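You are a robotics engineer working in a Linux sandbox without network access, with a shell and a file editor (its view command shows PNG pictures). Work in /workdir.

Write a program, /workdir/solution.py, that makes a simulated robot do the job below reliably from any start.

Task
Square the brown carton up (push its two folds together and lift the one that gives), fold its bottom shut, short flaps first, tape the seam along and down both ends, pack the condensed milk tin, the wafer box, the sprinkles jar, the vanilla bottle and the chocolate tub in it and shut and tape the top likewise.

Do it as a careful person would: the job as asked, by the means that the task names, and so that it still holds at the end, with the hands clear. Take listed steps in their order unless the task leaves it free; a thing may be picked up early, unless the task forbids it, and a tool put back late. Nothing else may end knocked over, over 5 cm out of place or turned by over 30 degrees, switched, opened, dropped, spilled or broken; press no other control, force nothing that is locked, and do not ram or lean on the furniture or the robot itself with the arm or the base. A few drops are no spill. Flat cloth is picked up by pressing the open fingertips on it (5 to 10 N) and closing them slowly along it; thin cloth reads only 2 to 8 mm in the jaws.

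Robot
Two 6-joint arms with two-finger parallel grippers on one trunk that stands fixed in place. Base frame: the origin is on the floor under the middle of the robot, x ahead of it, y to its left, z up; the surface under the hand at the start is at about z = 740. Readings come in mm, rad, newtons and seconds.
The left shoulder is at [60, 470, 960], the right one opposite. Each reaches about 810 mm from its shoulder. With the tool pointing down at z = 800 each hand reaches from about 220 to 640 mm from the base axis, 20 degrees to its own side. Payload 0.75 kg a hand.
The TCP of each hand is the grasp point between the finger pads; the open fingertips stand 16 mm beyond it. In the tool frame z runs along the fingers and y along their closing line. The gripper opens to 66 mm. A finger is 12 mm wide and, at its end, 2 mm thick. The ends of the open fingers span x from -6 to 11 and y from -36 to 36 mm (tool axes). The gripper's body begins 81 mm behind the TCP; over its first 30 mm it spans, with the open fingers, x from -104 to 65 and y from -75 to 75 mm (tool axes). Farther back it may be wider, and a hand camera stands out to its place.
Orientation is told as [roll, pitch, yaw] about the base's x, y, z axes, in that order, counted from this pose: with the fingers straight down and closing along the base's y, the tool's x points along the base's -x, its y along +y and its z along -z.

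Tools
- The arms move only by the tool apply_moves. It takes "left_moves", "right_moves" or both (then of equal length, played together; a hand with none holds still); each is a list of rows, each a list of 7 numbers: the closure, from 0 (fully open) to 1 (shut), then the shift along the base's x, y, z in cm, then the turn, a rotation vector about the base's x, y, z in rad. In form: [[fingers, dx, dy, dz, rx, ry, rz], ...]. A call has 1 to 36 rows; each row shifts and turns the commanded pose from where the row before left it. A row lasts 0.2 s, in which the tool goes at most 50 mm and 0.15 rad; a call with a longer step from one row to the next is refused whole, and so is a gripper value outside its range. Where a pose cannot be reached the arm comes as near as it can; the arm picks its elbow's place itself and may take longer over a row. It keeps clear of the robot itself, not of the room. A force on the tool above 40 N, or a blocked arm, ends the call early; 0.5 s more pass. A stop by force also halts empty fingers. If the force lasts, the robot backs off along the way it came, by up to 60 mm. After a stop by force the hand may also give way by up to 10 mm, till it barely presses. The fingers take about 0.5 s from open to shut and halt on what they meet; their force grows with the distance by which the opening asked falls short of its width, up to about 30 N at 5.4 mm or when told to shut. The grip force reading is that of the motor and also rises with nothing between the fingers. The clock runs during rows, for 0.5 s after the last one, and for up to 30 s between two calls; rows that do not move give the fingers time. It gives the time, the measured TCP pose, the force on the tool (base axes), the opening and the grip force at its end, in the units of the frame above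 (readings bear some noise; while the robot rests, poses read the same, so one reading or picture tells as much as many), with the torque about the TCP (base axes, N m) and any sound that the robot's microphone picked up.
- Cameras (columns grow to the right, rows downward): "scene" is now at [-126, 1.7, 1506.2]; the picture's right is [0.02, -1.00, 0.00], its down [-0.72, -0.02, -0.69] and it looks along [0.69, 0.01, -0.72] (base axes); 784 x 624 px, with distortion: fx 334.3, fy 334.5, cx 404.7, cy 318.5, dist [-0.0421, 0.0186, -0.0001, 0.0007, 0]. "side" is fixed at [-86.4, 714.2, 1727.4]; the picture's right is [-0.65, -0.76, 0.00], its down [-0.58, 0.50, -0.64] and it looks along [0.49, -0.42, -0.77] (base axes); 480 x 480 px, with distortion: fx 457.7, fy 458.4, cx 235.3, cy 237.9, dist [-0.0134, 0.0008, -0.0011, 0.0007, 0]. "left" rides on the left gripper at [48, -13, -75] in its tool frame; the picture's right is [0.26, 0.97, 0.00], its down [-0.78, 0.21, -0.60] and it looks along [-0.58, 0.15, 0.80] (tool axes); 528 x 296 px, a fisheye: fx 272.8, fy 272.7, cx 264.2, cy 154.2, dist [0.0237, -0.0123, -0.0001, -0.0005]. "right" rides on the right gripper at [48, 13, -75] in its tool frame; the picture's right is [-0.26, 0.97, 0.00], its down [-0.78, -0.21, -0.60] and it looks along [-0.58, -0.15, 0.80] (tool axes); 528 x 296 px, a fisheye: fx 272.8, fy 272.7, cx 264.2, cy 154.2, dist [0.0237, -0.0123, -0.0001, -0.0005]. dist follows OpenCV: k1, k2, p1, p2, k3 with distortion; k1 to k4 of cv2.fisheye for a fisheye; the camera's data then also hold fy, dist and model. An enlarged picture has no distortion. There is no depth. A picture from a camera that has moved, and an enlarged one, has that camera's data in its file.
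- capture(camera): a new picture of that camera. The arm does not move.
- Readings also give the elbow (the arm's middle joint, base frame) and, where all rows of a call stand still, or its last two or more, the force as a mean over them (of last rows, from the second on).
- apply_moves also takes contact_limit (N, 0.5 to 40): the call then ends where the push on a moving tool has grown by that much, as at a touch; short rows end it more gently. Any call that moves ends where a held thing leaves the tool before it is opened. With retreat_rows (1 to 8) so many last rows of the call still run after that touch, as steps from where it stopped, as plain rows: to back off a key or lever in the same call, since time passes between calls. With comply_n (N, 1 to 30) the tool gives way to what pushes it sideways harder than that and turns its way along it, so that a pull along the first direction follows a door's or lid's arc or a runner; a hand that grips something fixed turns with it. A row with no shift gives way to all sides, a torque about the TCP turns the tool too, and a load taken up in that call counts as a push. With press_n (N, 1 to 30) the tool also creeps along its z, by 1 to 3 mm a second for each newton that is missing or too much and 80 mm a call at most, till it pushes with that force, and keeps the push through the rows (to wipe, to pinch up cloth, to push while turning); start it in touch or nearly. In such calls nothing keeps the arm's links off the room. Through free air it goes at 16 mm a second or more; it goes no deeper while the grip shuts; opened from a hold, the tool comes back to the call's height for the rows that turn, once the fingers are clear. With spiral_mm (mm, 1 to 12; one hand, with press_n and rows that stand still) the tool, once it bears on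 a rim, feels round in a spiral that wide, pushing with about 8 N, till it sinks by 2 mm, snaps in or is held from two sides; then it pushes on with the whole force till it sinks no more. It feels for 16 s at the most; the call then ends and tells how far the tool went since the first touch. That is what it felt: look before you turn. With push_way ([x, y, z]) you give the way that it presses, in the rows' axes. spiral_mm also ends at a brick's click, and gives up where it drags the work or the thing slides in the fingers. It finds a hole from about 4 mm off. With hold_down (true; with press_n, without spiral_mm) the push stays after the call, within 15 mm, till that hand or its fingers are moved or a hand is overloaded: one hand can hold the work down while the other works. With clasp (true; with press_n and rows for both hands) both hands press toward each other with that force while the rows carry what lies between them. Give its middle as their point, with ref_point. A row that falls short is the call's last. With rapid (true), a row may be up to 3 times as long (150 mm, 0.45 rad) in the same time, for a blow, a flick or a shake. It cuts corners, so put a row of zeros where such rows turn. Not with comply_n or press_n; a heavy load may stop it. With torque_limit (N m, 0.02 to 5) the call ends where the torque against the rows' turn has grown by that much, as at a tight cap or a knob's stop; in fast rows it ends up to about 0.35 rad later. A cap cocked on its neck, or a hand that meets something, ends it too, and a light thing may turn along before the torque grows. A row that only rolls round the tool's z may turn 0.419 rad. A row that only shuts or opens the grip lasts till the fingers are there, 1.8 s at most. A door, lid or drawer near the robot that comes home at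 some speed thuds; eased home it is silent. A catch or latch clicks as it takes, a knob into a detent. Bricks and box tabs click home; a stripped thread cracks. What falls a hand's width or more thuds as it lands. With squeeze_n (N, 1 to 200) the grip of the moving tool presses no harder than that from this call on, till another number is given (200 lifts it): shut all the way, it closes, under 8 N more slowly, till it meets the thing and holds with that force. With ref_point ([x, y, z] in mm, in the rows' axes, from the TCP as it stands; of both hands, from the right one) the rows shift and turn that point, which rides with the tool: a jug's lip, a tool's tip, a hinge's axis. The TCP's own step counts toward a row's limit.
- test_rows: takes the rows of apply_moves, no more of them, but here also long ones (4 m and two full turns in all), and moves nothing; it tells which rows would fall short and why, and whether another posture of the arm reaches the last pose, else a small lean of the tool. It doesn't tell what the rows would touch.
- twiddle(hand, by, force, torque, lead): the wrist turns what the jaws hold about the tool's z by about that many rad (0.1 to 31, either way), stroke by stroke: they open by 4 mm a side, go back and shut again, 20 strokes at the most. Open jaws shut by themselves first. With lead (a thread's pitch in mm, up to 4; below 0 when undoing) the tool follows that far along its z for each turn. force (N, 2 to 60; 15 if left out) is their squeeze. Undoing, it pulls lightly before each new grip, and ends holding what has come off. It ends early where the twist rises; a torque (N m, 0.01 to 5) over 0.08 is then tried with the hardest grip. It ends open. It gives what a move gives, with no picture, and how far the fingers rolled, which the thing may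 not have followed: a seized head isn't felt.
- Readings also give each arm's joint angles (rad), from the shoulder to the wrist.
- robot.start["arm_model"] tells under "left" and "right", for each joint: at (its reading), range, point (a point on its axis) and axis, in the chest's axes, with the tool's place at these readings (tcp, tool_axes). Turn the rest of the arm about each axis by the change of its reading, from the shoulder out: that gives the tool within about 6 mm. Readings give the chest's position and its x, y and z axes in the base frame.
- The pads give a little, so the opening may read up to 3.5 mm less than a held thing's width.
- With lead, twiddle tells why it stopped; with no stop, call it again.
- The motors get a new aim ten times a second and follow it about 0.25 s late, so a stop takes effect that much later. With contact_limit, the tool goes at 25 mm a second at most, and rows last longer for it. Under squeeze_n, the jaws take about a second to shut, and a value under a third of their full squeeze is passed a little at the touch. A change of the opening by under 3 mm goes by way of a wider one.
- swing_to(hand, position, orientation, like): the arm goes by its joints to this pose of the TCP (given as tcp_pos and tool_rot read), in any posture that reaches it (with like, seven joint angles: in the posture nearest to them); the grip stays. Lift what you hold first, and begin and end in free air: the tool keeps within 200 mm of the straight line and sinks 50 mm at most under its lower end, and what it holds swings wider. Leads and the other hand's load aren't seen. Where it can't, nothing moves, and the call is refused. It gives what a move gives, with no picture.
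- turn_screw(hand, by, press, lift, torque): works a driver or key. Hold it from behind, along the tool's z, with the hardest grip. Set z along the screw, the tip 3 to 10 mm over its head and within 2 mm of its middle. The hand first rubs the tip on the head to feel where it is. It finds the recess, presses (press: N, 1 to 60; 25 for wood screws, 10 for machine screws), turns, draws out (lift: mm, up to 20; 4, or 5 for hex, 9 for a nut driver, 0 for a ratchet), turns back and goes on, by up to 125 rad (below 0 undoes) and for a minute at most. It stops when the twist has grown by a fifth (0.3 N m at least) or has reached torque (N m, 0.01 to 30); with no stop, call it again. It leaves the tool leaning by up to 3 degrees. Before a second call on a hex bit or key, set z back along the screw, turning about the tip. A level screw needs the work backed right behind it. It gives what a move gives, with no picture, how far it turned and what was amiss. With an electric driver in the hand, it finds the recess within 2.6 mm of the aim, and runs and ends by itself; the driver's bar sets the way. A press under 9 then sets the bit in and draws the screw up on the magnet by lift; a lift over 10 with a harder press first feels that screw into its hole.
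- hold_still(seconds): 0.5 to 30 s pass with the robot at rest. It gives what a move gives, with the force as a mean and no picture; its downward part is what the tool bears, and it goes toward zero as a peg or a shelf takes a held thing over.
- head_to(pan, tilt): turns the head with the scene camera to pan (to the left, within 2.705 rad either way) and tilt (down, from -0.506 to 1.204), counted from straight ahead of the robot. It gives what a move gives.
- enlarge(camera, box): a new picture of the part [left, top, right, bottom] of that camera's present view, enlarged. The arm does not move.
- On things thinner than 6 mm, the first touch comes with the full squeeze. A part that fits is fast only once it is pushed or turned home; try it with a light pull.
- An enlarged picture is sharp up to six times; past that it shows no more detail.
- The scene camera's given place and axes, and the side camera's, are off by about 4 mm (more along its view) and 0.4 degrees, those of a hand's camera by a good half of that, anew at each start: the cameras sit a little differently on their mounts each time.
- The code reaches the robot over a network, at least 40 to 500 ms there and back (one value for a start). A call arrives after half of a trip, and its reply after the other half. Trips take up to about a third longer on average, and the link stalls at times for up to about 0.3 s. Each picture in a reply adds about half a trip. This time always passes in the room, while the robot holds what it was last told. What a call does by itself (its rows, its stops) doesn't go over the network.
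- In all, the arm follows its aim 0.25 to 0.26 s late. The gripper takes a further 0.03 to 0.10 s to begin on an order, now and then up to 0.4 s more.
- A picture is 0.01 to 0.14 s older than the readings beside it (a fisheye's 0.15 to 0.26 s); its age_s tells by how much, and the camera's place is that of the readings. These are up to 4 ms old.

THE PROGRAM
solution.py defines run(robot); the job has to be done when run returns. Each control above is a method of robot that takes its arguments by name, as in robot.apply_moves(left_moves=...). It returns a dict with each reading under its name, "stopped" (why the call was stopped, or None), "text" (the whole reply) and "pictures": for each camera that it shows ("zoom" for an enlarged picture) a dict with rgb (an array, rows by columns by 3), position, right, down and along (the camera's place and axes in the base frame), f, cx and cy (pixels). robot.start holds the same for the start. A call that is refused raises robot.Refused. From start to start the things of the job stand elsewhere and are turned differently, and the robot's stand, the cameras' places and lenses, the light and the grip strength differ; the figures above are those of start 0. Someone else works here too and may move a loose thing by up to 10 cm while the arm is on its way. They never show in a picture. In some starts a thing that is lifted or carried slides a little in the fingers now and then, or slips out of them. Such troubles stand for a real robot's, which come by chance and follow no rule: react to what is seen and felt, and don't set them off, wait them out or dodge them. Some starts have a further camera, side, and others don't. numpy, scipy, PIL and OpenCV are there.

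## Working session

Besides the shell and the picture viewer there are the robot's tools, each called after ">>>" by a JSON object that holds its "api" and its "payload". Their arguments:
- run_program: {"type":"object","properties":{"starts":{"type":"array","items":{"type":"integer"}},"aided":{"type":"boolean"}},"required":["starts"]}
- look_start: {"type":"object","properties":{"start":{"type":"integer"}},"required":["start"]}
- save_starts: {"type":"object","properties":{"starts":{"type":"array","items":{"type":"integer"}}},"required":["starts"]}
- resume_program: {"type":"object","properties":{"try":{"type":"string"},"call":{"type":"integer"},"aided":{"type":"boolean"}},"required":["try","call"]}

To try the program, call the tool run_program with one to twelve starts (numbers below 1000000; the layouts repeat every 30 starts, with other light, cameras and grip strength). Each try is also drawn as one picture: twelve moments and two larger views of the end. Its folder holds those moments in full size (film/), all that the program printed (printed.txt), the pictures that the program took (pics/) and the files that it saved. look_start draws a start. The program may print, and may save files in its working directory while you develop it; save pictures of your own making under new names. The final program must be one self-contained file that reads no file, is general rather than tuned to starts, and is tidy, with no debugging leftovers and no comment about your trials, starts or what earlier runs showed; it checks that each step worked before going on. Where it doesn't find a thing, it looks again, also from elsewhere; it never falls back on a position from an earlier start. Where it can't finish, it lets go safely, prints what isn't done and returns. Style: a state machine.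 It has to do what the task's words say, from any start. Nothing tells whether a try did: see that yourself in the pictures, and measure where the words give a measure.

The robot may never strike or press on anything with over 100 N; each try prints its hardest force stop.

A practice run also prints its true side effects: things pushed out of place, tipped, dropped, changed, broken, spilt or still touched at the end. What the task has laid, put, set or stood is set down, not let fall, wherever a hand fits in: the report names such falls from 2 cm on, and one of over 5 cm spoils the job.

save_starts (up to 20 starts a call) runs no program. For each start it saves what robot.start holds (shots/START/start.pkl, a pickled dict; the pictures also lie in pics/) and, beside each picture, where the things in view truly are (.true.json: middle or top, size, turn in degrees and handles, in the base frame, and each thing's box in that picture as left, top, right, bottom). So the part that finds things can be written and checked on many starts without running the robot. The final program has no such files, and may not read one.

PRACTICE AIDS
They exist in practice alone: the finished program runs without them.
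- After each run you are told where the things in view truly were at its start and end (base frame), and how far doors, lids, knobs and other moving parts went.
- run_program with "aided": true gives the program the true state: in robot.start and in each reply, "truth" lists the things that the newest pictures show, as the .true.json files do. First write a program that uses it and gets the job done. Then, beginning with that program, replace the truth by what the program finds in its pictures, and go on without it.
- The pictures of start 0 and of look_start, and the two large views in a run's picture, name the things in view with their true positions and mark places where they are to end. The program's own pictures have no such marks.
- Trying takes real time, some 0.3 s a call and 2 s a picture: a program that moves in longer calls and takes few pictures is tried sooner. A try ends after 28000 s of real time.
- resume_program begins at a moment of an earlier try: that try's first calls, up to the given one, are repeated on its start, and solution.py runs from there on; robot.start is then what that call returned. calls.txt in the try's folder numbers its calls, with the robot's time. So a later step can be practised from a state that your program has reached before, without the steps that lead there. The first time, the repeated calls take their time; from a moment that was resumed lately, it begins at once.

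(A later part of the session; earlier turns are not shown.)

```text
truly, at the start (base frame, mm): brown carton middle [413.0, -140.0, 742.0], turned -90.0 degrees; condensed milk tin middle [436.0, 93.0, 773.0], turned 4.0 degrees; brown carton inside top [364.0, -140.0, 818.0], turned -90.0 degrees; wafer box middle [639.0, 84.0, 780.0], turned 81.0 degrees; sprinkles jar middle [338.0, 6.0, 777.0], turned 114.0 degrees; vanilla bottle middle [551.0, 179.0, 781.0], turned 162.0 degrees; chocolate tub middle [529.0, 18.0, 767.0], turned 67.0 degrees; brown carton left bottom flap middle [323.0, -115.0, 748.0], turned to 0.0 degrees (shut 90.0, open 0.0); brown carton front bottom flap middle [319.0, -140.0, 742.0], turned to 0.0 degrees (shut 90.0, open 0.0); brown carton left wall middle [413.0, -115.0, 748.0], turned to 2.0 degrees (shut 90.0, open 0.0); brown carton back bottom flap middle [319.0, -290.0, 751.0], turned to 0.0 degrees (shut 90.0, open 0.0); brown carton back wall middle [413.0, -290.0, 751.0], turned to 178.0 degrees (shut 90.0, open 0.0); brown carton left top flap middle [503.0, -115.0, 748.0], turned to 0.0 degrees (shut 90.0, open 0.0); brown carton front top flap middle [507.0, -140.0, 742.0], turned to 0.0 degrees (shut 90.0, open 0.0); brown carton back top flap middle [507.0, -290.0, 751.0], turned to 0.0 degrees (shut 90.0, open 0.0); yellow pudding basin middle [465.0, 410.0, 776.0], turned -90.0 degrees
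truly, at the end (base frame, mm): brown carton middle [457.0, -115.0, 797.0], turned -47.0 degrees; condensed milk tin middle [347.0, -173.0, 780.0], turned 125.0 degrees; brown carton inside top [401.0, -167.0, 748.0], turned -47.0 degrees; wafer box middle [408.0, -218.0, 787.0], turned -137.0 degrees; sprinkles jar middle [457.0, -168.0, 785.0], turned 82.0 degrees; vanilla bottle middle [348.0, -114.0, 788.0], turned -51.0 degrees; chocolate tub middle [394.0, -126.0, 774.0], turned 171.0 degrees; push pop lid middle [311.0, -636.0, 749.0], turned -90.0 degrees; yellow pudding basin middle [465.0, 410.0, 776.0], turned -90.0 degrees; avocado cube middle [332.0, 264.0, 756.0], turned -96.0 degrees; push pop lid middle [398.0, -636.0, 749.0], turned -90.0 degrees; push pop tube middle [319.0, -722.0, 777.0], turned -90.0 degrees; green tape gun middle [460.0, -496.0, 769.0], turned 3.0 degrees; crank paddle middle [460.0, 256.0, 800.0], turned 0.0 degrees; push pop tube middle [401.0, -722.0, 777.0], turned -90.0 degrees; blue tasting dish middle [332.0, 235.0, 744.0], turned -90.0 degrees
truly, parts that move: brown carton left bottom flap turns from 90 (shut) to 0 (open) degrees: 0 at the start, 0 to 100.5 on the way, 89.7 at the end; brown carton front bottom flap turns from 90 (shut) to 0 (open) degrees: 0 at the start, -3.3 to 90.3 on the way, 90 at the end; brown carton left wall turns from 90 (shut) to 0 (open) degrees: 2 at the start, 2 to 94.1 on the way, 87.4 at the end; brown carton back bottom flap turns from 90 (shut) to 0 (open) degrees: 0 at the start, -10.7 to 90.6 on the way, 90 at the end; brown carton back wall turns from 90 (shut) to 0 (open) degrees: 178 at the start, 85.9 to 178 on the way, 92.6 at the end; brown carton left top flap turns from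 90 (shut) to 0 (open) degrees: 0 at the start, -61.3 to 100.2 on the way, 90 at the end; brown carton front top flap turns from 90 (shut) to 0 (open) degrees: 0 at the start, -60.7 to 90.6 on the way, 90.3 at the end; brown carton back top flap turns from 90 (shut) to 0 (open) degrees: 0 at the start, -61.9 to 90.3 on the way, 90.2 at the end
The carton is packed, shut and taped.

start 154: the program ran to its end; ended at 952 s after 505 calls; force stops 0; side effects: none; picture: runs/089_start154/film.png
truly, at the start (base frame, mm): brown carton middle [445.0, -133.0, 742.0], turned -83.0 degrees; condensed milk tin middle [616.0, 27.0, 773.0], turned -166.0 degrees; brown carton inside top [396.0, -139.0, 818.0], turned -83.0 degrees; wafer box middle [464.0, 30.0, 780.0], turned -160.0 degrees; sprinkles jar middle [337.0, 57.0, 777.0], turned 23.0 degrees; vanilla bottle middle [476.0, 100.0, 781.0], turned -160.0 degrees; chocolate tub middle [603.0, 128.0, 767.0], turned -123.0 degrees; brown carton left bottom flap middle [353.0, -119.0, 748.0], turned to 0.0 degrees (shut 90.0, open 0.0); brown carton front bottom flap middle [352.0, -144.0, 742.0], turned to 0.0 degrees (shut 90.0, open 0.0); brown carton back bottom flap middle [371.0, -293.0, 751.0], turned to 0.0 degrees (shut 90.0, open 0.0); brown carton left wall middle [442.0, -108.0, 748.0], turned to 2.0 degrees (shut 90.0, open 0.0); brown carton back wall middle [464.0, -281.0, 751.0], turned to 178.0 degrees (shut 90.0, open 0.0); brown carton left top flap middle [531.0, -96.0, 748.0], turned to 0.0 degrees (shut 90.0, open 0.0); brown carton front top flap middle [538.0, -121.0, 742.0], turned to 0.0 degrees (shut 90.0, open 0.0); brown carton back top flap middle [557.0, -269.0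, 751.0], turned to 0.0 degrees (shut 90.0, open 0.0); green tape gun middle [420.0, -485.0, 769.0], turned 8.0 degrees
truly, at the end (base frame, mm): brown carton middle [462.0, -112.0, 797.0], turned -49.0 degrees; condensed milk tin middle [349.0, -171.0, 780.0], turned -84.0 degrees; brown carton inside top [404.0, -163.0, 748.0], turned -49.0 degrees; wafer box middle [412.0, -219.0, 787.0], turned -137.0 degrees; sprinkles jar middle [458.0, -171.0, 785.0], turned 59.0 degrees; vanilla bottle middle [354.0, -112.0, 788.0], turned -113.0 degrees; chocolate tub middle [399.0, -122.0, 774.0], turned -122.0 degrees; push pop lid middle [311.0, -636.0, 749.0], turned -90.0 degrees; green tape gun middle [422.0, -485.0, 769.0], turned 9.0 degrees; yellow pudding basin middle [465.0, 410.0, 776.0], turned -90.0 degrees; push pop lid middle [398.0, -636.0, 749.0], turned -90.0 degrees; avocado cube middle [332.0, 264.0, 756.0], turned -96.0 degrees; push pop tube middle [319.0, -722.0, 777.0], turned -90.0 degrees; crank paddle middle [460.0, 256.0, 800.0], turned 0.0 degrees; push pop tube middle [401.0, -722.0, 777.0], turned -90.0 degrees; blue tasting dish middle [332.0, 235.0, 744.0], turned -90.0 degrees
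truly, parts that move: brown carton left bottom flap turns from 90 (shut) to 0 (open) degrees: 0 at the start, 0 to 99.3 on the way, 89.7 at the end; brown carton front bottom flap turns from 90 (shut) to 0 (open) degrees: 0 at the start, -4 to 90.3 on the way, 90 at the end; brown carton back bottom flap turns from 90 (shut) to 0 (open) degrees: 0 at the start, -10.1 to 90.5 on the way, 90 at the end; brown carton left wall turns from 90 (shut) to 0 (open) degrees: 2 at the start, 2 to 93.7 on the way, 87.4 at the end; brown carton back wall turns from 90 (shut) to 0 (open) degrees: 178 at the start, 86.3 to 178 on the way, 92.6 at the end; brown carton left top flap turns from 90 (shut) to 0 (open) degrees: 0 at the start, -61.1 to 99.7 on the way, 90 at the end; brown carton front top flap turns from 90 (shut) to 0 (open) degrees: 0 at the start, -60.4 to 90.6 on the way, 90.3 at the end; brown carton back top flap turns from 90 (shut) to 0 (open) degrees: 0 at the start, -62.1 to 90.3 on the way, 90.2 at the end
The carton is packed, shut and taped.

start 155: the program ran to its end; ended at 1160 s after 551 calls; force stops 0; side effects: none; picture: runs/089_start155/film.png
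truly, at the start (base frame, mm): brown carton middle [410.0, -136.0, 742.0], turned -95.0 degrees; condensed milk tin middle [325.0, 78.0, 773.0], turned 58.0 degrees; brown carton inside top [360.0, -132.0, 818.0], turned -95.0 degrees; wafer box middle [528.0, 45.0, 780.0], turned 49.0 degrees; sprinkles jar middle [619.0, 125.0, 777.0], turned -88.0 degrees; vanilla bottle middle [428.0, 112.0, 781.0], turned -23.0 degrees; chocolate tub middle [539.0, 144.0, 767.0], turned -91.0 degrees; brown carton left bottom flap middle [322.0, -103.0, 748.0], turned to 0.0 degrees (shut 90.0, open 0.0); coil spring middle [423.0, 176.0, 762.0], turned -90.0 degrees; brown carton front bottom flap middle [316.0, -128.0, 742.0], turned to 0.0 degrees (shut 90.0, open 0.0); avocado wedge middle [332.0, 206.0, 756.0], turned -84.0 degrees; brown carton left wall middle [412.0, -111.0, 748.0], turned to 2.0 degrees (shut 90.0, open 0.0); crank paddle middle [460.0, 256.0, 800.0], turned 0.0 degrees; lock knob middle [477.0, 176.0, 761.0], turned -90.0 degrees; brown carton back bottom flap middle [303.0, -277.0, 751.0], turned to 0.0 degrees (shut 90.0, open 0.0); blue tasting dish middle [332.0, 235.0, 744.0], turned -90.0 degrees
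truly, at the end (base frame, mm): brown carton middle [463.0, -117.0, 797.0], turned -47.0 degrees; condensed milk tin middle [355.0, -177.0, 780.0], turned -164.0 degrees; brown carton inside top [406.0, -169.0, 748.0], turned -47.0 degrees; wafer box middle [417.0, -224.0, 787.0], turned -143.0 degrees; sprinkles jar middle [466.0, -171.0, 785.0], turned -2.0 degrees; vanilla bottle middle [357.0, -118.0, 788.0], turned 110.0 degrees; chocolate tub middle [406.0, -121.0, 774.0], turned 133.0 degrees; push pop lid middle [311.0, -636.0, 749.0], turned -90.0 degrees; yellow pudding basin middle [465.0, 410.0, 776.0], turned -90.0 degrees; avocado cube middle [332.0, 264.0, 756.0], turned -96.0 degrees; push pop lid middle [398.0, -636.0, 749.0], turned -90.0 degrees; green tape gun middle [454.0, -480.0, 769.0], turned 10.0 degrees; push pop tube middle [319.0, -722.0, 777.0], turned -90.0 degrees; crank paddle middle [460.0, 256.0, 800.0], turned 0.0 degrees; push pop tube middle [401.0, -722.0, 777.0], turned -90.0 degrees; blue tasting dish middle [332.0, 235.0, 744.0], turned -90.0 degrees
truly, parts that move: brown carton left bottom flap turns from 90 (shut) to 0 (open) degrees: 0 at the start, 0 to 100.8 on the way, 89.7 at the end; brown carton front bottom flap turns from 90 (shut) to 0 (open) degrees: 0 at the start, -3.8 to 90.3 on the way, 90 at the end; brown carton left wall turns from 90 (shut) to 0 (open) degrees: 2 at the start, 2 to 93.7 on the way, 87.4 at the end; brown carton back bottom flap turns from 90 (shut) to 0 (open) degrees: 0 at the start, -10.3 to 90.6 on the way, 90 at the end; brown carton back wall turns from 90 (shut) to 0 (open) degrees: 178 at the start, 86.3 to 178 on the way, 92.6 at the end; brown carton right bottom flap turns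 from 90 (shut) to 0 (open) degrees: -0 at the start, -0.3 to 100.9 on the way, 89.7 at the end; brown carton left top flap turns from 90 (shut) to 0 (open) degrees: 0 at the start, -61.1 to 99.7 on the way, 90 at the end; brown carton right wall turns from 90 (shut) to 0 (open) degrees: 2 at the start, 2 to 93.7 on the way, 87.4 at the end
The carton is packed, shut and taped.
```

```bash
cd /workdir; ls; ls runs | tail -20; cmp solution.py v/final89.py && echo same; wc -l solution.py; cat runs/089_start145/printed.txt; ls runs/089_start145 runs/089_start145/film; cat runs/089_start145/calls.txt | cut -c1-200
```

```text
dev
pics
runs
shots
solution.py
src
start0
v
088_start136
088_start137
088_start138
088_start139
088_start140
088_start141
088_start142
088_start143
089_start144
089_start145
089_start146
089_start147
089_start148
089_start149
089_start150
089_start151
089_start152
089_start153
089_start154
089_start155
same
2431 solution.py
stand: the carton is not as expected
recover: the carton is not as expected
recover: the carton is not as expected
recover: the carton is not as expected
recover: the carton is not as expected
Not done: square the carton up; fold its bottom shut; tape its bottom; pack the condensed milk tin, the wafer box, the sprinkles jar, the vanilla bottle, the chocolate tub; fold its top shut; tape its top.
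runs/089_start145:
calls.txt
film
film.png
pics
printed.txt
solution.py

runs/089_start145/film:
00_0s.png
01_14s.png
02_30s.png
03_50s.png
04_66s.png
05_107s.png
06_120s.png
07_144s.png
08_164s.png
09_200s.png
10_226s.png
11_271s.png
1 0.8 s swing_to
2 1.6 s swing_to
3 3.5 s apply_moves
4 6.9 s apply_moves
5 8.1 s head_to
6 8.2 s capture
7 12.7 s apply_moves
8 13.8 s hold_still
9 13.8 s capture
10 15.9 s apply_moves
11 17.1 s hold_still
12 17.1 s capture
13 19.9 s apply_moves
14 21.0 s hold_still
15 21.1 s capture
16 22.9 s apply_moves
17 24.0 s hold_still
18 24.2 s capture
19 29.8 s apply_moves
20 30.9 s hold_still
21 30.9 s capture
22 32.4 s apply_moves
23 33.5 s hold_still
24 33.5 s capture
25 35.6 s apply_moves
26 36.7 s hold_still
27 36.8 s capture
28 38.9 s apply_moves
29 40.0 s hold_still
30 40.0 s capture
31 44.7 s apply_moves
32 49.1 s apply_moves
33 50.2 s hold_still
34 50.3 s capture
35 52.4 s apply_moves
36 53.5 s hold_still
37 53.5 s capture
38 56.2 s apply_moves
39 57.3 s hold_still
40 57.4 s capture
41 59.4 s apply_moves
42 60.5 s hold_still
43 60.6 s capture
44 66.1 s apply_moves
45 67.2 s hold_still
46 67.3 s capture
47 68.7 s apply_moves
48 69.8 s hold_still
49 69.9 s capture
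50 72.0 s apply_moves
51 73.1 s hold_still
52 73.2 s capture
53 75.3 s apply_moves
54 76.4 s hold_still
55 76.4 s capture
56 81.1 s apply_moves
57 81.2 s enlarge
58 81.3 s enlarge
59 81.6 s enlarge
60 81.8 s enlarge
61 106.7 s enlarge
62 107.4 s enlarge
63 108.5 s enlarge
64 112.0 s apply_moves
65 113.1 s hold_still
66 113.2 s capture
67 115.4 s apply_moves
68 116.8 s apply_moves
69 117.8 s apply_moves
70 118.8 s hold_still
71 118.9 s capture
72 119.8 s apply_moves
73 122.3 s apply_moves
74 123.0 s apply_moves
75 124.2 s apply_moves
76 125.6 s apply_moves
77 127.0 s apply_moves
78 129.9 s apply_moves
79 130.0 s enlarge
80 130.8 s enlarge
81 131.9 s enlarge
82 136.0 s apply_moves
83 137.1 s hold_still
84 137.2 s capture
85 139.2 s apply_moves
86 140.5 s apply_moves
87 141.6 s apply_moves
88 142.7 s hold_still
89 142.8 s capture
90 143.7 s apply_moves
91 146.1 s apply_moves
92 146.9 s apply_moves
93 148.1 s apply_moves
94 149.5 s apply_moves
95 150.9 s apply_moves
96 153.3 s apply_moves
97 153.4 s enlarge
98 154.2 s enlarge
99 155.2 s enlarge
100 160.1 s apply_moves
101 163.9 s apply_moves
102 164.0 s enlarge
103 165.8 s apply_moves
104 167.1 s apply_moves
105 169.5 s apply_moves
106 170.9 s apply_moves
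107 171.0 s enlarge
108 175.2 s apply_moves
109 177.3 s apply_moves
110 177.4 s enlarge
111 180.4 s apply_moves
112 183.4 s apply_moves
113 185.4 s apply_moves
114 185.6 s enlarge
115 189.4 s apply_moves
116 191.7 s apply_moves
117 193.9 s apply_moves
118 194.0 s enlarge
119 199.8 s apply_moves
120 202.7 s apply_moves
121 205.1 s apply_moves
122 206.3 s apply_moves
123 210.9 s apply_moves
124 212.6 s apply_moves
125 212.6 s enlarge
126 213.9 s swing_to
127 214.7 s swing_to
128 216.1 s apply_moves
129 217.5 s apply_moves
130 221.0 s apply_moves
131 225.6 s apply_moves
132 226.4 s swing_to
133 227.2 s swing_to
134 227.2 s enlarge
135 228.3 s enlarge
136 235.7 s swing_to
137 236.5 s swing_to
138 237.3 s swing_to
139 238.1 s swing_to
140 238.2 s enlarge
141 239.3 s enlarge
142 246.6 s swing_to
143 247.5 s swing_to
144 248.3 s swing_to
145 249.1 s swing_to
146 249.2 s enlarge
147 250.2 s enlarge
148 257.3 s swing_to
149 258.1 s swing_to
150 258.9 s swing_to
151 259.8 s swing_to
152 259.8 s enlarge
153 260.9 s enlarge
154 268.1 s swing_to
155 268.9 s swing_to
156 269.7 s swing_to
157 270.5 s swing_to
```

```bash
cd /workdir; cat src/p5.py
```

```text
# ---------------------------------------------------------------- the job

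FURNITURE = [Solid([550, 0, TABLE - 40], [340, 1000, 40])]
UNSEEN = [Solid([600, 0, 800], [400, 1000, 80]), Solid([800, 0, 900], [180, 1000, 150])]
REST = {'left': np.array([280.0, 430.0, 1080.0]), 'right': np.array([280.0, -520.0, 1080.0])}
MOST_STEPS, MOST_TROUBLES, MOST_REPEATS = 130, 16, 5
WIDE = 108
# The room asked for around a hand that takes a good. The map of the room errs on the safe side, so it may be cut into at need.
LEEWAYS = 6, 1, -6, -14
PAIRS = [BACK, FRONT], [NEAR, FAR]
SQUARE = range(84, 97, 3)
SHUT = dict.fromkeys(range(4), (85, 95))
SPRUNG = {**SHUT, BACK: (25, 95), FRONT: (25, 95)}


class Job:
    """The state machine. Each state is a method that does one step, checks it and returns the next state."""

    def __init__(self, robot):
        self.arms = Arms(robot)
        self.eyes = Eyes(robot, self.arms)
        self.carton = self.gun = self.gun_place = self.flat_place = self.place = None
        self.goods, self.packed = {}, {}
        self.creased = self.upright = self.shut = self.taped = False
        self.carried = self.missing = self.hold = None
        self.fold_height, self.leeway = 9.0, LEEWAYS[0]
        self.passes = self.regrips = 0
        self.vain_tries = []

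    # ---- helpers

    def station(self, upright, corner=90.0, flaps=(0, 0, 0, 0)):
        """The carton where both hands can work on it."""
        return Carton.standing(*self.place, -48 if upright else -46, upright, corner, flaps)

    def opened(self):
        """The job as it will be when the carton stands open for packing."""
        later = copy.copy(self)
        later.carton = (self.carton if self.upright else self.station(True)).folded(dict.fromkeys(range(4), -60))
        return later

    def around(self, *but):
        """All that an arm may run into, but for some things."""
        if not self.carton:
            return UNSEEN
        things = [thing for thing in (self.carton, self.gun, self.eyes.room) if thing not in but]
        goods = [good.solid() for name, good in {**self.goods, **self.packed}.items() if name not in but]
        return FURNITURE + goods + [solid for thing in things for solid in thing.solids()]

    def begin(self, side, stroke, grip=None, but=()):
        """Take a hand to the first pose of a stroke, in the posture that suits all of it."""
        path = ease(side, stroke)[1]
        if path is None:
            raise Trouble(f'the {side} arm cannot follow its stroke')
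        self.arms.travel(side, path[0], self.around(*but), grip)

    def rest(self, *sides):
        for side in sides or SIDES:
            if norm(self.arms.pose(side)[0] - REST[side]) > 30:
                self.begin(side, [(REST[side], TOOL_DOWN)])

    def begin_both(self, strokes, grip):
        """Take both hands to their strokes; the one whose place is free goes first."""
        paths = {side: ease(side, strokes[side])[1] for side in SIDES}
        if any(path is None for path in paths.values()):
            raise Trouble('an arm cannot follow its stroke')
        room = {side: body(side, paths[side][0]).clearance([self.arms.body(OTHER[side])]) for side in SIDES}
        first = max(SIDES, key=room.get)
        if room[first] < 20:
            self.rest(OTHER[first])
        for side in (first, OTHER[first]):
            self.arms.travel(side, paths[side][0], self.around(), grip)

    def look(self, expected=None, flaps=None, corners=None, reach=12):
        """Find the carton again. Flaps gives the least and the greatest angle of those flaps that have been moved."""
        expected, flaps = expected or self.carton, flaps or {}
        play = [np.ptp(flaps[k]) / 2 if k in flaps else 7.5 * (expected.c[2] > 0.5) for k in range(4)]
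        expected = expected.folded({k: np.mean(span) for k, span in flaps.items()})
        self.carton = self.eyes.carton(expected, reach, [expected.corner] if corners is None else corners, play, [good.solid() for good in self.goods.values()])
        return self.carton

    def was_moved(self):
        """Tells whether the carton lies elsewhere than it did."""
        before = self.carton
        return norm(self.look(reach=WIDE).centre - before.centre) > 12

    # ---- finding things and making room

    def tour(self):
        """Shots of the table from all outlooks that are free."""
        shots = []
        for side in SIDES:
            for q in OUTLOOKS:
                if not self.carton or body(side, q).clearance(self.around()) > 20:
                    self.arms.travel(side, q, self.around(), 0)
                    shots.append(self.eyes.shot(side))
            for a in (-50, 50) if self.upright and side == 'right' else ():
                self.begin(side, [(self.carton.at(a, 0, 90), leaning(-np.sign(a) * self.carton.a, 12, 180))], 0)
                shots.append(self.eyes.shot(side))
            self.rest(side)
        return shots

    def survey(self):
        """Look at the table with the head and from many sides with both hands."""
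        self.arms.settle()
        self.rest()
        self.eyes.aim()
        self.carton, self.gun, self.goods = self.eyes.survey(self.tour())
        self.gun_place, roll = self.gun, self.gun.at(Gun.ROLL)[1]
        self.flat_place = Carton.lying(438, max(roll + 255, -240), -94)
        y = max(roll + 225, -170)
        self.place = 381 - y / 8, y
        return self.make_room

    def swept(self):
        """The space near the table that the carton and the left hand will pass through before the goods are packed."""
        way, sliding = sliding_strokes(self.carton, self.flat_place, self.gun.solids())
        box = self.station(True)
        solids = [Solid(flat.centre, [177, 90, 132], flat.axes) for flat in way] + [
            Solid(box.centre, [LONG / 2 + a, SHORT / 2 + b, 90], box.axes) for a, b in ((68, 0), (0, 68))]
        for strokes in (sliding, joined(squaring_strokes(self.flat_place, 10), 'down', 'push', 'lift', 'open', 'ease', 'off'),
                        joined(flipping_strokes(self.station(False), box)), *(spreading_strokes(box, flaps) for flaps in PAIRS)):
            path = ease('left', strokes['left'])[1]
            if path is not None:
                hand = body('left', path)
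                low = hand.centres[..., 2] - hand.radii < TABLE + 100
                solids += [Balls(hand.centres[low], np.broadcast_to(hand.radii, low.shape)[low])] * bool(low.any())
        return solids

    def free_places(self, good, swept=(), more=0):
        """Places on the bare table that leave room around a good, first those near the right shoulder and far from the table's edge."""
        kind, spots = good.kind, grid(range(220, 660, 8), range(-150, 340, 8), [TABLE + good.kind.height])
        things = self.carton.solids() + [other.solid() for other in self.goods.values() if other is not good] + list(swept)
        ways = unit((spots - SHOULDER['right']) * LEVEL) * (kind.half[0] - 15) * (not kind.radius)
        rooms = [[self.eyes.room.bare_around(ends) + 12] + [solid.distance(ends - z * Z) + 4 * (solid in swept) for solid in things for z in (0, 50)]
                 for ends in (spots - ways, spots + ways)]
        room = np.min(rooms, (0, 1)) - (kind.radius or kind.half[1] + 4) - more
        palm_room = np.min([solid.distance(spots + 80 * Z) for solid in self.opened().carton.solids()], 0)
        cost = np.interp(norm((spots - SHOULDER['right']) * LEVEL), [0, 620, 680], [0, 620, 780]) + 0.1 * norm(spots - good.centre)
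        cost -= 3 * np.minimum(room, 30) + 1.5 * np.minimum(palm_room, 85) + 0.6 * np.minimum(spots[:, 0], 400)
        usable = (room > 15) & (palm_room > 25) & ((norm((spots - good.centre) * LEVEL) > 20) | (not good.stands))
        return [Good.standing(good.name, *spot[:2], 0 if kind.radius else bearing(spot - SHOULDER['right']))
                for spot in peaks(spots, (2000 - cost) * usable, 30, 22)]

    def make_room(self):
        """Move one of the goods that stand in the way of the work on the carton, or where the open carton would shut them off."""
        self.rest()
        self.look(reach=WIDE)
        self.gun = self.eyes.gun(self.gun)
        self.goods, swept, self.leeway = self.eyes.goods(self.goods, []), self.swept(), LEEWAYS[-1]
        hindering = sorted((good for good in self.goods.values() if gap(good, swept) < 7), key=lambda good: gap(good, swept))
        shut_off = [] if hindering else list(itertools.filterfalse(self.opened().handy, self.goods.values()))
        for self.leeway, good in itertools.product(LEEWAYS, hindering + shut_off):
            if self.shift_good(good, self.free_places(good, swept), self.opened().handy):
                return self.make_room
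        if hindering:
            raise Trouble(f'the {hindering[0].name} cannot be moved out of the way')
        return self.slide

    def slide(self):
        """Drag the flat carton to where both folds are in reach."""
        arms, flat, target = self.arms, self.carton, self.flat_place
        if (np.abs(flat.centre - target.centre) < [12, 9, 99]).all() and abs(flat.yaw - target.yaw) < 4:
            return self.square
        beyond = target.moved(target.pose + np.clip(target.pose - flat.pose, -3, 3))
        strokes = sliding_strokes(flat, beyond, self.gun.solids())[1]
        self.begin_both(strokes, 1)
        if self.was_moved():
            return self.make_room
        arms.move(**{side: strokes[side][1] for side in SIDES})
        arms.move(**{side: strokes[side][2] for side in SIDES}, speed=40)
        for side in SIDES:
            arms[side].press(12)
        arms.move(**{side: strokes[side][2:-1] for side in SIDES}, speed=50)
        for side in SIDES:
            arms[side].press(0)
        arms.move(**{side: strokes[side][-1] for side in SIDES})
        self.look(flat.moved((flat.pose + 3 * target.pose) / 4), reach=WIDE)
        return self.slide

    # ---- setting the carton up

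    def square(self):
        """Push the two folds together and lift the one that gives."""
        arms, flat = self.arms, self.carton

        def tip(side):
            p, R = arms.pose(side)
            return p + R @ TIP_EDGE

        phases = squaring_strokes(flat, self.fold_height)
        self.begin_both(joined(phases, 'down', 'push', 'lift', 'open'), 1)
        if self.was_moved():
            return self.make_room
        arms.move(**phases['down'], speed=60)
        print('   z', tip('left')[2] - TABLE, tip('right')[2] - TABLE)  #D
        phases = squaring_strokes(flat, 2 * self.fold_height + TABLE - tip('right')[2])
        arms.move(**phases['push'], speed=20)
        print('   D', norm(tip('right') - tip('left')))  #D
        if norm(tip('right') - tip('left')) < 333:
            self.fold_height -= 1.8
            arms.shift(left=70 * Z - 20 * flat.a, right=60 * Z + 10 * flat.a)
            self.look()
            return self.slide
        arms.move(**phases['lift'], speed=60)
        print('   D', norm(tip('right') - tip('left')))  #D
        if self.look(flat.sheared(40), corners=(2, 30, 35, 40, 45)).corner < 20:
            self.fold_height += 1.3
            arms.move(**phases['lower'], speed=80)
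            self.look()
            return self.slide
        for name, speed in (('open', 70), ('ease', 100), ('off', 150)):
            arms.move(**phases[name], speed=speed)
        if self.look(Carton.lying(*(flat.centre + 8 * flat.a)[:2], flat.yaw, 38), corners=range(2, 71, 4), reach=28).corner < 25:
            raise Trouble('the carton did not open')
        return self.stand

    def stand(self):
        """Take the opened carton by its upper bottom flap and stand it bottom up."""
        arms, tube = self.arms, self.carton
        target = self.station(False)
        target = target.moved(target.pose + [-14, 3, 0])
        stroke = easiest('right', [standing_stroke(tube, target, swivel) for swivel in (12, 16, 8, 20, 4)])
        self.begin('left', [placed(target.at(-270, 60, 120), leaning(target.a, 55))], 0)
        self.begin('right', stroke, 0)
        arms.move(right=stroke[1:4], speed=80)
        arms.move(right=(stroke[3][0] + 10 * Z, None, 1), rest=2)
        if not 1 < arms.opening('right') < 7:
            raise Trouble('the hand missed the flap')
        arms.move(right=stroke[4:7], rest=2)
        arms.move(right=stroke[7:], speed=40)
        self.look(target, corners=tube.corner + np.array([-1, 1, 3]), reach=16)
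        return self.fold_first_flap

    def fold_first_flap(self):
        """While the right hand holds the carton, fold its near short flap, which squares it and keeps it so."""
        held = self.carton
        shapes = [held.sheared(corner) for corner in np.linspace(held.corner, 90, 7)]
        self.carton = box = shapes[-1]
        keys = [(shapes[0], 0, 100, 35), (shapes[0], 0, 55, 25)] + [(shape, 0, 55, 4) for shape in shapes]
        keys += [(box, angle, 56 - angle / 10, 5) for angle in (10, 20, 30, 45, 60, 75, 90, 108)]
        stroke = [finger(shape.flap(NEAR, *key, -23), leaning(box.a, 55), -box.b) for shape, *key in keys]
        self.arms.move(left=stroke[:2])
        self.arms.move(left=stroke[2:], speed=50)
        self.arms.move(left=[finger(box.flap(NEAR, *key, -33), leaning(box.a, 55), -box.b) for key in ((80, 48, 15), (30, 55, 35), (0, -14, 20), (0, -14, 3))])
        if self.look(flaps={NEAR: (20, 90)}, corners=range(60, 94, 3)).corner < 78:
            raise Trouble('the carton is not square')
        self.arms.move(right=(None, None, 0.5), rest=2)
        self.arms.move(right=(self.arms.goal('right')[0] + 70 * Z + 10 * box.a - 10 * box.b, turn(box.a, 14) @ leaning(-box.a, 10)))
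        return self.fold_second_flap

    def fold_second_flap(self):
        """Fold the far short flap while the left hand backs the carton."""
        box = self.carton
        keys = [(0, 110, 27), (0, 56, 17)] + [(angle, 56 - angle / 12, 2) for angle in range(0, 106, 15)] + [(50, 56, 20)]
        stroke = [finger(box.flap(FAR, *key, -10), leaning(box.b, 8), box.a) for key in keys]
        self.arms.move(right=stroke[:2])
        self.arms.move(right=stroke[2:], speed=60)
        self.arms.move(left=[placed(box.at(-150, 0, height), leaning(box.a, 55)) for height in (0, 100)])
        self.look(flaps={NEAR: (20, 90), FAR: (20, 90)}, corners=SQUARE)
        return self.fold_short_flaps

    def fold_short_flaps(self):
        """Push both short flaps down at once, and end with a finger of the right hand on each."""
        arms, box = self.arms, self.carton
        if box.flaps[BACK] > 35 and min(box.flaps[:2]) > 35:
            self.begin('right', spanning_stroke(box), 0)
            arms.move(right=spanning_stroke(box), speed=60)
            return self.fold_long_flaps
        near, far = np.linspace(np.minimum(box.flaps[:2], 65) - 5, [92, 76], 7).T
        left = [(near[0], 100, 40), (near[0], 50, 25)] + [(angle, 55 - angle / 6, 5) for angle in near]
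        left = [tip_on_flap(box, NEAR, leaning(box.a, 60), *key, -8) for key in left]
< truncated lines 275-540 >
...   if ease('right', setting_stroke(place, grip, 150))[0] > 10:
                return room, place
        return -np.inf, None

    def packing(self, good, spare=0):
        """A grip with which the right hand can both take a good and set it into the carton, and the place there."""
        best = (self.leeway + spare) / 4, None
        for manner in manners(good, (15 if self.leeway > 0 else 40) - spare) if good.stands else ():
            for grip in {grip.axes[2, 0] > 1e-6: grip for grip in self.takings('right', good, manner, spare)[::-1]}.values():
                room, place = self.into_carton(good, grip)
                if room > 4.5:
                    return grip, place
                if room > best[0]:
                    best = room, (grip, place)
        return best[1]

    def shift_good(self, good, places, suits):
        """Move a good to one of some places on the table that suits; tells whether a hand can do so."""
        solids, suited, standing = self.around(good.name), {}, all(place.stands for place in places)
        turns = good.yaw + np.array(sorted(range(-160, 181, 20), key=abs)) if standing else [0]
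        if standing and not good.kind.radius:
            places, turns = [place.turned(angle) for place in places for angle in (0, 30, -30, 60, -60)], (0, 180)
        places = [place for place in places if gap(place, solids[len(FURNITURE):]) > 6]
        for manner, side in itertools.product(manners(good, 68 if standing else 140, (0, 10, -10, 18, -18)), SIDES):
            reach = UPPER + FORE + HAND * sin(abs(manner[0] - 90 * (not standing))) - 8
            near = [place for place in places if norm((place.centre - SHOULDER[side]) * LEVEL) < reach]
            for place, grip, angle in itertools.product(near, self.takings(side, good, manner)[:4] if near else [], turns):
                stroke = suited.get(place, True) and setting_stroke(place.turned(angle), grip)
                if stroke and ease(side, stroke, solids, grip.opening, good.kind.weight)[0] > max(self.leeway + 2, 2):
                    suited[place] = suits(place)
                    if suited[place]:
                        if self.take(side, good, grip):
                            self.set_down(side, place.turned(angle), grip, 20, grip.opening)
                            self.goods[good.name] = place
                        return True
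        return False

    def bring_near(self, good):
        """Stand a good where the right hand can pack it, or else bring it a step nearer to that; tells whether a hand can do so."""
        later, places = self.opened(), self.free_places(good)
        if self.shift_good(good, places, lambda place: later.packing(place, 5)):
            return True
        if good.stands:
            return not later.handy(good, 0) and self.shift_good(good, places, later.handy)
        lying = [Good(good.name, place.centre * LEVEL + (good.centre[2] - good.floor + TABLE) * Z, good.axes) for place in self.free_places(good, more=18)]
        lying = [place.turned(bearing(SHOULDER[side] - place.centre) - good.yaw) for place in lying for side in SIDES]
        return self.shift_good(good, places, later.handy) or not later.handy(good, 0) and self.shift_good(good, lying, later.handy)

    def take(self, side, good, grip):
        """Pick a good up, unless it turns out to stand elsewhere or slides in the fingers."""
        arms, width = self.arms, good.kind.width
        self.vain_tries.append(lens(side, taking_stroke(good, grip)[0]))
        self.begin(side, taking_stroke(good, grip), 1 - grip.opening / 66)
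        seen = self.eyes.at_hand(side, good)
        if not seen:
            self.missing = good.name
            raise Trouble(f'the {good.name} is not where it was')
        print('   take', side, good.name, grip.tilt, (seen.centre - good.centre)[:2], end='')  #D
        if norm(seen.centre - good.centre) > 8 or not (good.kind.radius and good.stands) and abs(wrap(seen.yaw - good.yaw, 180)) > 8:
            self.goods[good.name] = seen
            return False
        stroke = taking_stroke(Good(good.name, seen.centre, good.axes), grip)
        arms.move(**{side: stroke[:2]}, speed=70)
        arms.move(**{side: (None, None, 1)}, rest=2)
        if abs(arms.opening(side) - width + 1.5) > 5:
            self.release(side, stroke[0], grip.opening)
            raise Trouble(f'the hand missed the {good.name}')
        arms[side].held, self.carried = [held_balls(good, grip)], (good, grip)
        arms.move(**{side: stroke[2]}, speed=60)
        if arms.opening(side) < 8:
            raise Trouble(f'the {good.name} has slipped from the hand')
        if good.stands and self.regrips < 2 and not self.eyes.in_hand(side, gripped(good, grip, arms.pose(side))):
            self.regrips += 1
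            arms.move(**{side: blend(stroke[1], stroke[2], 0.5)}, speed=30)
            self.release(side, stroke[0], grip.opening)
            return False
        self.regrips, self.vain_tries = 0, []
        return True

    def release(self, side, pose, opening):
        """Let go of a good and draw the hand back to a pose."""
        self.arms[side].held, self.carried = [], None
        self.arms.move(**{side: (None, None, 1 - opening / 66)}, rest=2)
        self.arms.move(**{side: pose}, speed=100)

    def carry(self, side, name, stroke):
        """Take a held good to the start of a stroke: straight up, across as low as there is room, and down."""
        arms, start, best = self.arms, self.arms.goal(side), (-30, None)
        solids = TRUNK + self.around(name) + [arms.body(OTHER[side])]
        for across in carrying_strokes(start, stroke[0]):
            path = trace(side, [start, *across, *stroke], arms[side].q)
            if path is not None and margin(path).min() > 0.04 and np.abs(path[:, 4]).min() > 0.22:
                path = trace(side, [start, *across, stroke[0]], arms[side].q)
                level = forward(side, path)[0][:, 2] > across[0][0][2] - 1
                room = body(side, path, arms.opening(side), arms[side].held).clearance(solids)
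                room = (room - 10 * (level & np.roll(level, 1) & np.roll(level, -1)))[1:-1].min()
                if room > best[0]:
                    best = room, across
                if room > 2:
                    break
        if best[0] <= 2:
            with contextlib.suppress(Blocked if best[1] else ()):
                return self.begin(side, stroke, but=[name])
        arms.move(**{side: best[1][0]}, speed=90)
        arms.move(**{side: best[1][1:] + stroke[:1]})

    def set_down(self, side, place, grip, height, opening):
        """Lower a held good from a height onto a place and let go. One that has slid down to its lid hangs lower."""
        arms, kind = self.arms, place.kind
        self.carry(side, place.name, setting_stroke(place, grip, height))
        if arms.opening(side) < kind.width - 8:
            grip = grip._replace(point=grip.point + kind.depth * Z)
        stroke = setting_stroke(place, grip)
        arms.move(**{side: stroke[1]}, speed=110)
        arms.move(**{side: stroke[2]}, speed=30)
        if arms.opening(side) < 8:
            raise Trouble(f'the {place.name} has slipped from the hand')
        if height > 100 and arms.pose(side)[0][2] > stroke[2][0][2] + 20:
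            raise Trouble(f'the {place.name} does not go down into its place')
        self.release(side, stroke[0], opening)

    def pack(self):
        """Set the next good into the carton, or bring one into the right hand's reach."""
        self.rest()
        self.look()
        if not self.goods:
            return self.raise_flaps
        self.goods = self.eyes.goods(self.goods, self.carton.solids())
        for self.leeway in LEEWAYS:
            for good in self.goods.values():
                plan = self.packing(good)
                if plan:
                    if self.take('right', good, plan[0]):
                        self.stow(*plan)
                    return self.pack
            if any(map(self.bring_near, list(self.goods.values()))):
                return self.pack
        for name in [name for name, good in self.goods.items() if good.floor > TABLE + BOARD]:
            self.packed[name] = self.goods.pop(name)
        return self.raise_flaps

    def fetch(self):
        """With the flaps raised, bring out a good that they kept the hands from."""
        self.rest()
        self.goods = self.eyes.goods(self.goods, self.carton.solids())
        for self.leeway, good in itertools.product(LEEWAYS, self.goods.values()):
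            if self.bring_near(good):
                return self.spread if self.opened().handy(self.goods[good.name]) else self.fetch
        self.missing = next(iter(self.goods))
        raise Trouble(f'no hand can get at the {self.missing}')

    def stow(self, grip, place):
        """Set the good in the right hand into the carton, and see that it stands there."""
        self.set_down('right', place, grip, 150, place.kind.width + 8)
        seen = self.eyes.in_carton(place)
        self.packed[place.name] = seen or place
        del self.goods[place.name]
        self.arms.shift(right=60 * Z)
        if not seen:
            self.missing = place.name
            raise Trouble(f'the {place.name} is not to be seen in the carton')

    def raise_flaps(self):
        """Bring the spread flaps upright again, two opposite ones at a time."""
        for flaps in PAIRS:
            if min(self.carton.flaps[flaps]) < -20:
                strokes = raising_strokes(self.carton, flaps)
                self.begin_both(strokes, 1)
                self.arms.move(**strokes, speed=80)
                self.look(flaps=dict.fromkeys(flaps, (-70, 50)))
                return self.raise_flaps
        return self.fetch if self.goods and self.upright else self.centre if self.astray() else self.fold_short_flaps

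    def finish(self):
        self.rest()

    # ---- after a mishap

    def back_off(self, side):
        """Draw a hand back from what it may be touching."""
        p, R = self.arms.goal(side)
        for way in (50 * Z - 25 * R[:, 2], 40 * Z, -30 * R[:, 2]):
            if p[2] < TABLE + 300 and trace(side, [(p, R), (p + way, R)], self.arms[side].q) is not None:
                return self.arms.shift(**{side: way}, speed=60)

    def let_go(self):
        """Put back what the hands still hold, and take both out of the way."""
        arms = self.arms
        for side in SIDES:
            arms[side].press(0)
        arms.settle()
        for side in SIDES:
            if arms.opening(side) < 8 and (arms[side].held or arms.opening(side) > 1):
                if arms[side].held and self.carried:
                    self.missing, self.carried = self.carried[0].name, None
                arms[side].held = []
                arms.move(**{side: (None, None, 0.6)}, rest=2)
            self.back_off(side)
            if arms[side].held and self.carried:
                self.set_down(side, *self.carried, 20, self.carried[1].opening)
            elif arms[side].held:
                self.bear_gun(Gun.WEIGHT)
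                self.lay_gun_down()
        self.rest()
        arms.settle()

    def recover(self):
        """Let go, find the carton and the tape gun again, and go on with the step that the carton's shape calls for."""
        self.let_go()
        if not self.carton:
            return self.survey
        self.gun = self.eyes.gun(self.gun)
        if self.carton.c[2] < 0.5:
            box = self.look(corners=range(2, 71, 6), reach=WIDE)
            return self.search if self.missing else self.stand if box.corner > 25 else self.make_room
        if self.shut:
            self.look(flaps=SPRUNG, reach=WIDE)
            return self.check_tape
        self.look(reach=WIDE)
        spans = {k: (40 - 15 * (k >= BACK), 100) if angle > 40 else (-90, 15) if angle < -40 else (-20 - 70 * self.upright, 100)
                 for k, angle in enumerate(self.carton.flaps)}
        box = self.look(flaps=spans, corners=SQUARE if self.carton.corner > 85 else range(24, 97, 3), reach=32)
        if self.missing:
            return self.search
        if box.corner < 78 or not self.upright and max(box.flaps[:2]) < 25:
            return self.stand
        if self.upright and self.goods:
            return self.spread
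        self.shut = min(box.flaps) > 25
        return self.check_tape if self.shut else self.raise_flaps

    def search(self):
        """Look everywhere for the good that has gone missing."""
        name = self.missing
        others = [good.solid() for good in {**self.goods, **self.packed}.values() if good.name != name] + self.gun.solids()
        rating, good = self.eyes.anywhere(name, [], self.carton, others)
        if rating < 0.3:
            rating, good = self.eyes.anywhere(name, self.tour(), self.carton, others)
        if rating < 0.15:
            raise Trouble(f'the {name} is not to be seen')
        stays_packed = self.packed.pop(name, None) and good.floor > TABLE + BOARD
        (self.packed if stays_packed else self.goods)[name], self.missing = good, None
        return self.spread if self.upright else self.make_room

    def astray(self):
        """Tells whether the carton stands too far from its station for the hands to work on it."""
        off = self.carton.pose - self.station(self.upright).pose
        return norm(off[:2]) > 20 or abs(off[2]) > 4.5

    def centre(self):
        """Bring the carton back to its station."""
        target = self.carton.moved(self.station(self.upright).pose)
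        strokes = centring_strokes(self.carton, target)
        self.begin_both(strokes, 0)
        self.arms.move(**strokes, speed=45)
        self.look(target, corners=SQUARE, reach=32)
        return self.centre if self.astray() else self.hold_long_flaps if self.shut else self.fold_short_flaps

    def undone(self):
        """The parts of the job that are still to do."""
        parts = ['square the carton up', 'fold its bottom shut', 'tape its bottom', 'pack the ' + ', the '.join(self.goods or GOODS),
                 'fold its top shut', 'tape its top']
        if self.upright:
            return parts[4 - bool(self.goods) + self.shut + self.taped:]
        return parts[bool(self.carton and self.carton.corner > 78) + self.shut + self.taped:]


def run(robot):
    job = Job(robot)
    state, troubles = job.survey, []
    for _ in range(MOST_STEPS):
        try:
            state = state()
        except (Trouble, robot.Refused) as trouble:
            print(f'{state.__name__}: {trouble}')
            troubles.append(str(trouble))
            state = job.recover if len(troubles) < MOST_TROUBLES and troubles.count(str(trouble)) < MOST_REPEATS else None
        if not state:
            break
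    if job.undone():
        with contextlib.suppress(Trouble, robot.Refused):
            job.let_go()
        print('Not done: ' + '; '.join(job.undone()) + '.')
    else:
        print('The carton is packed, shut and taped.')
```

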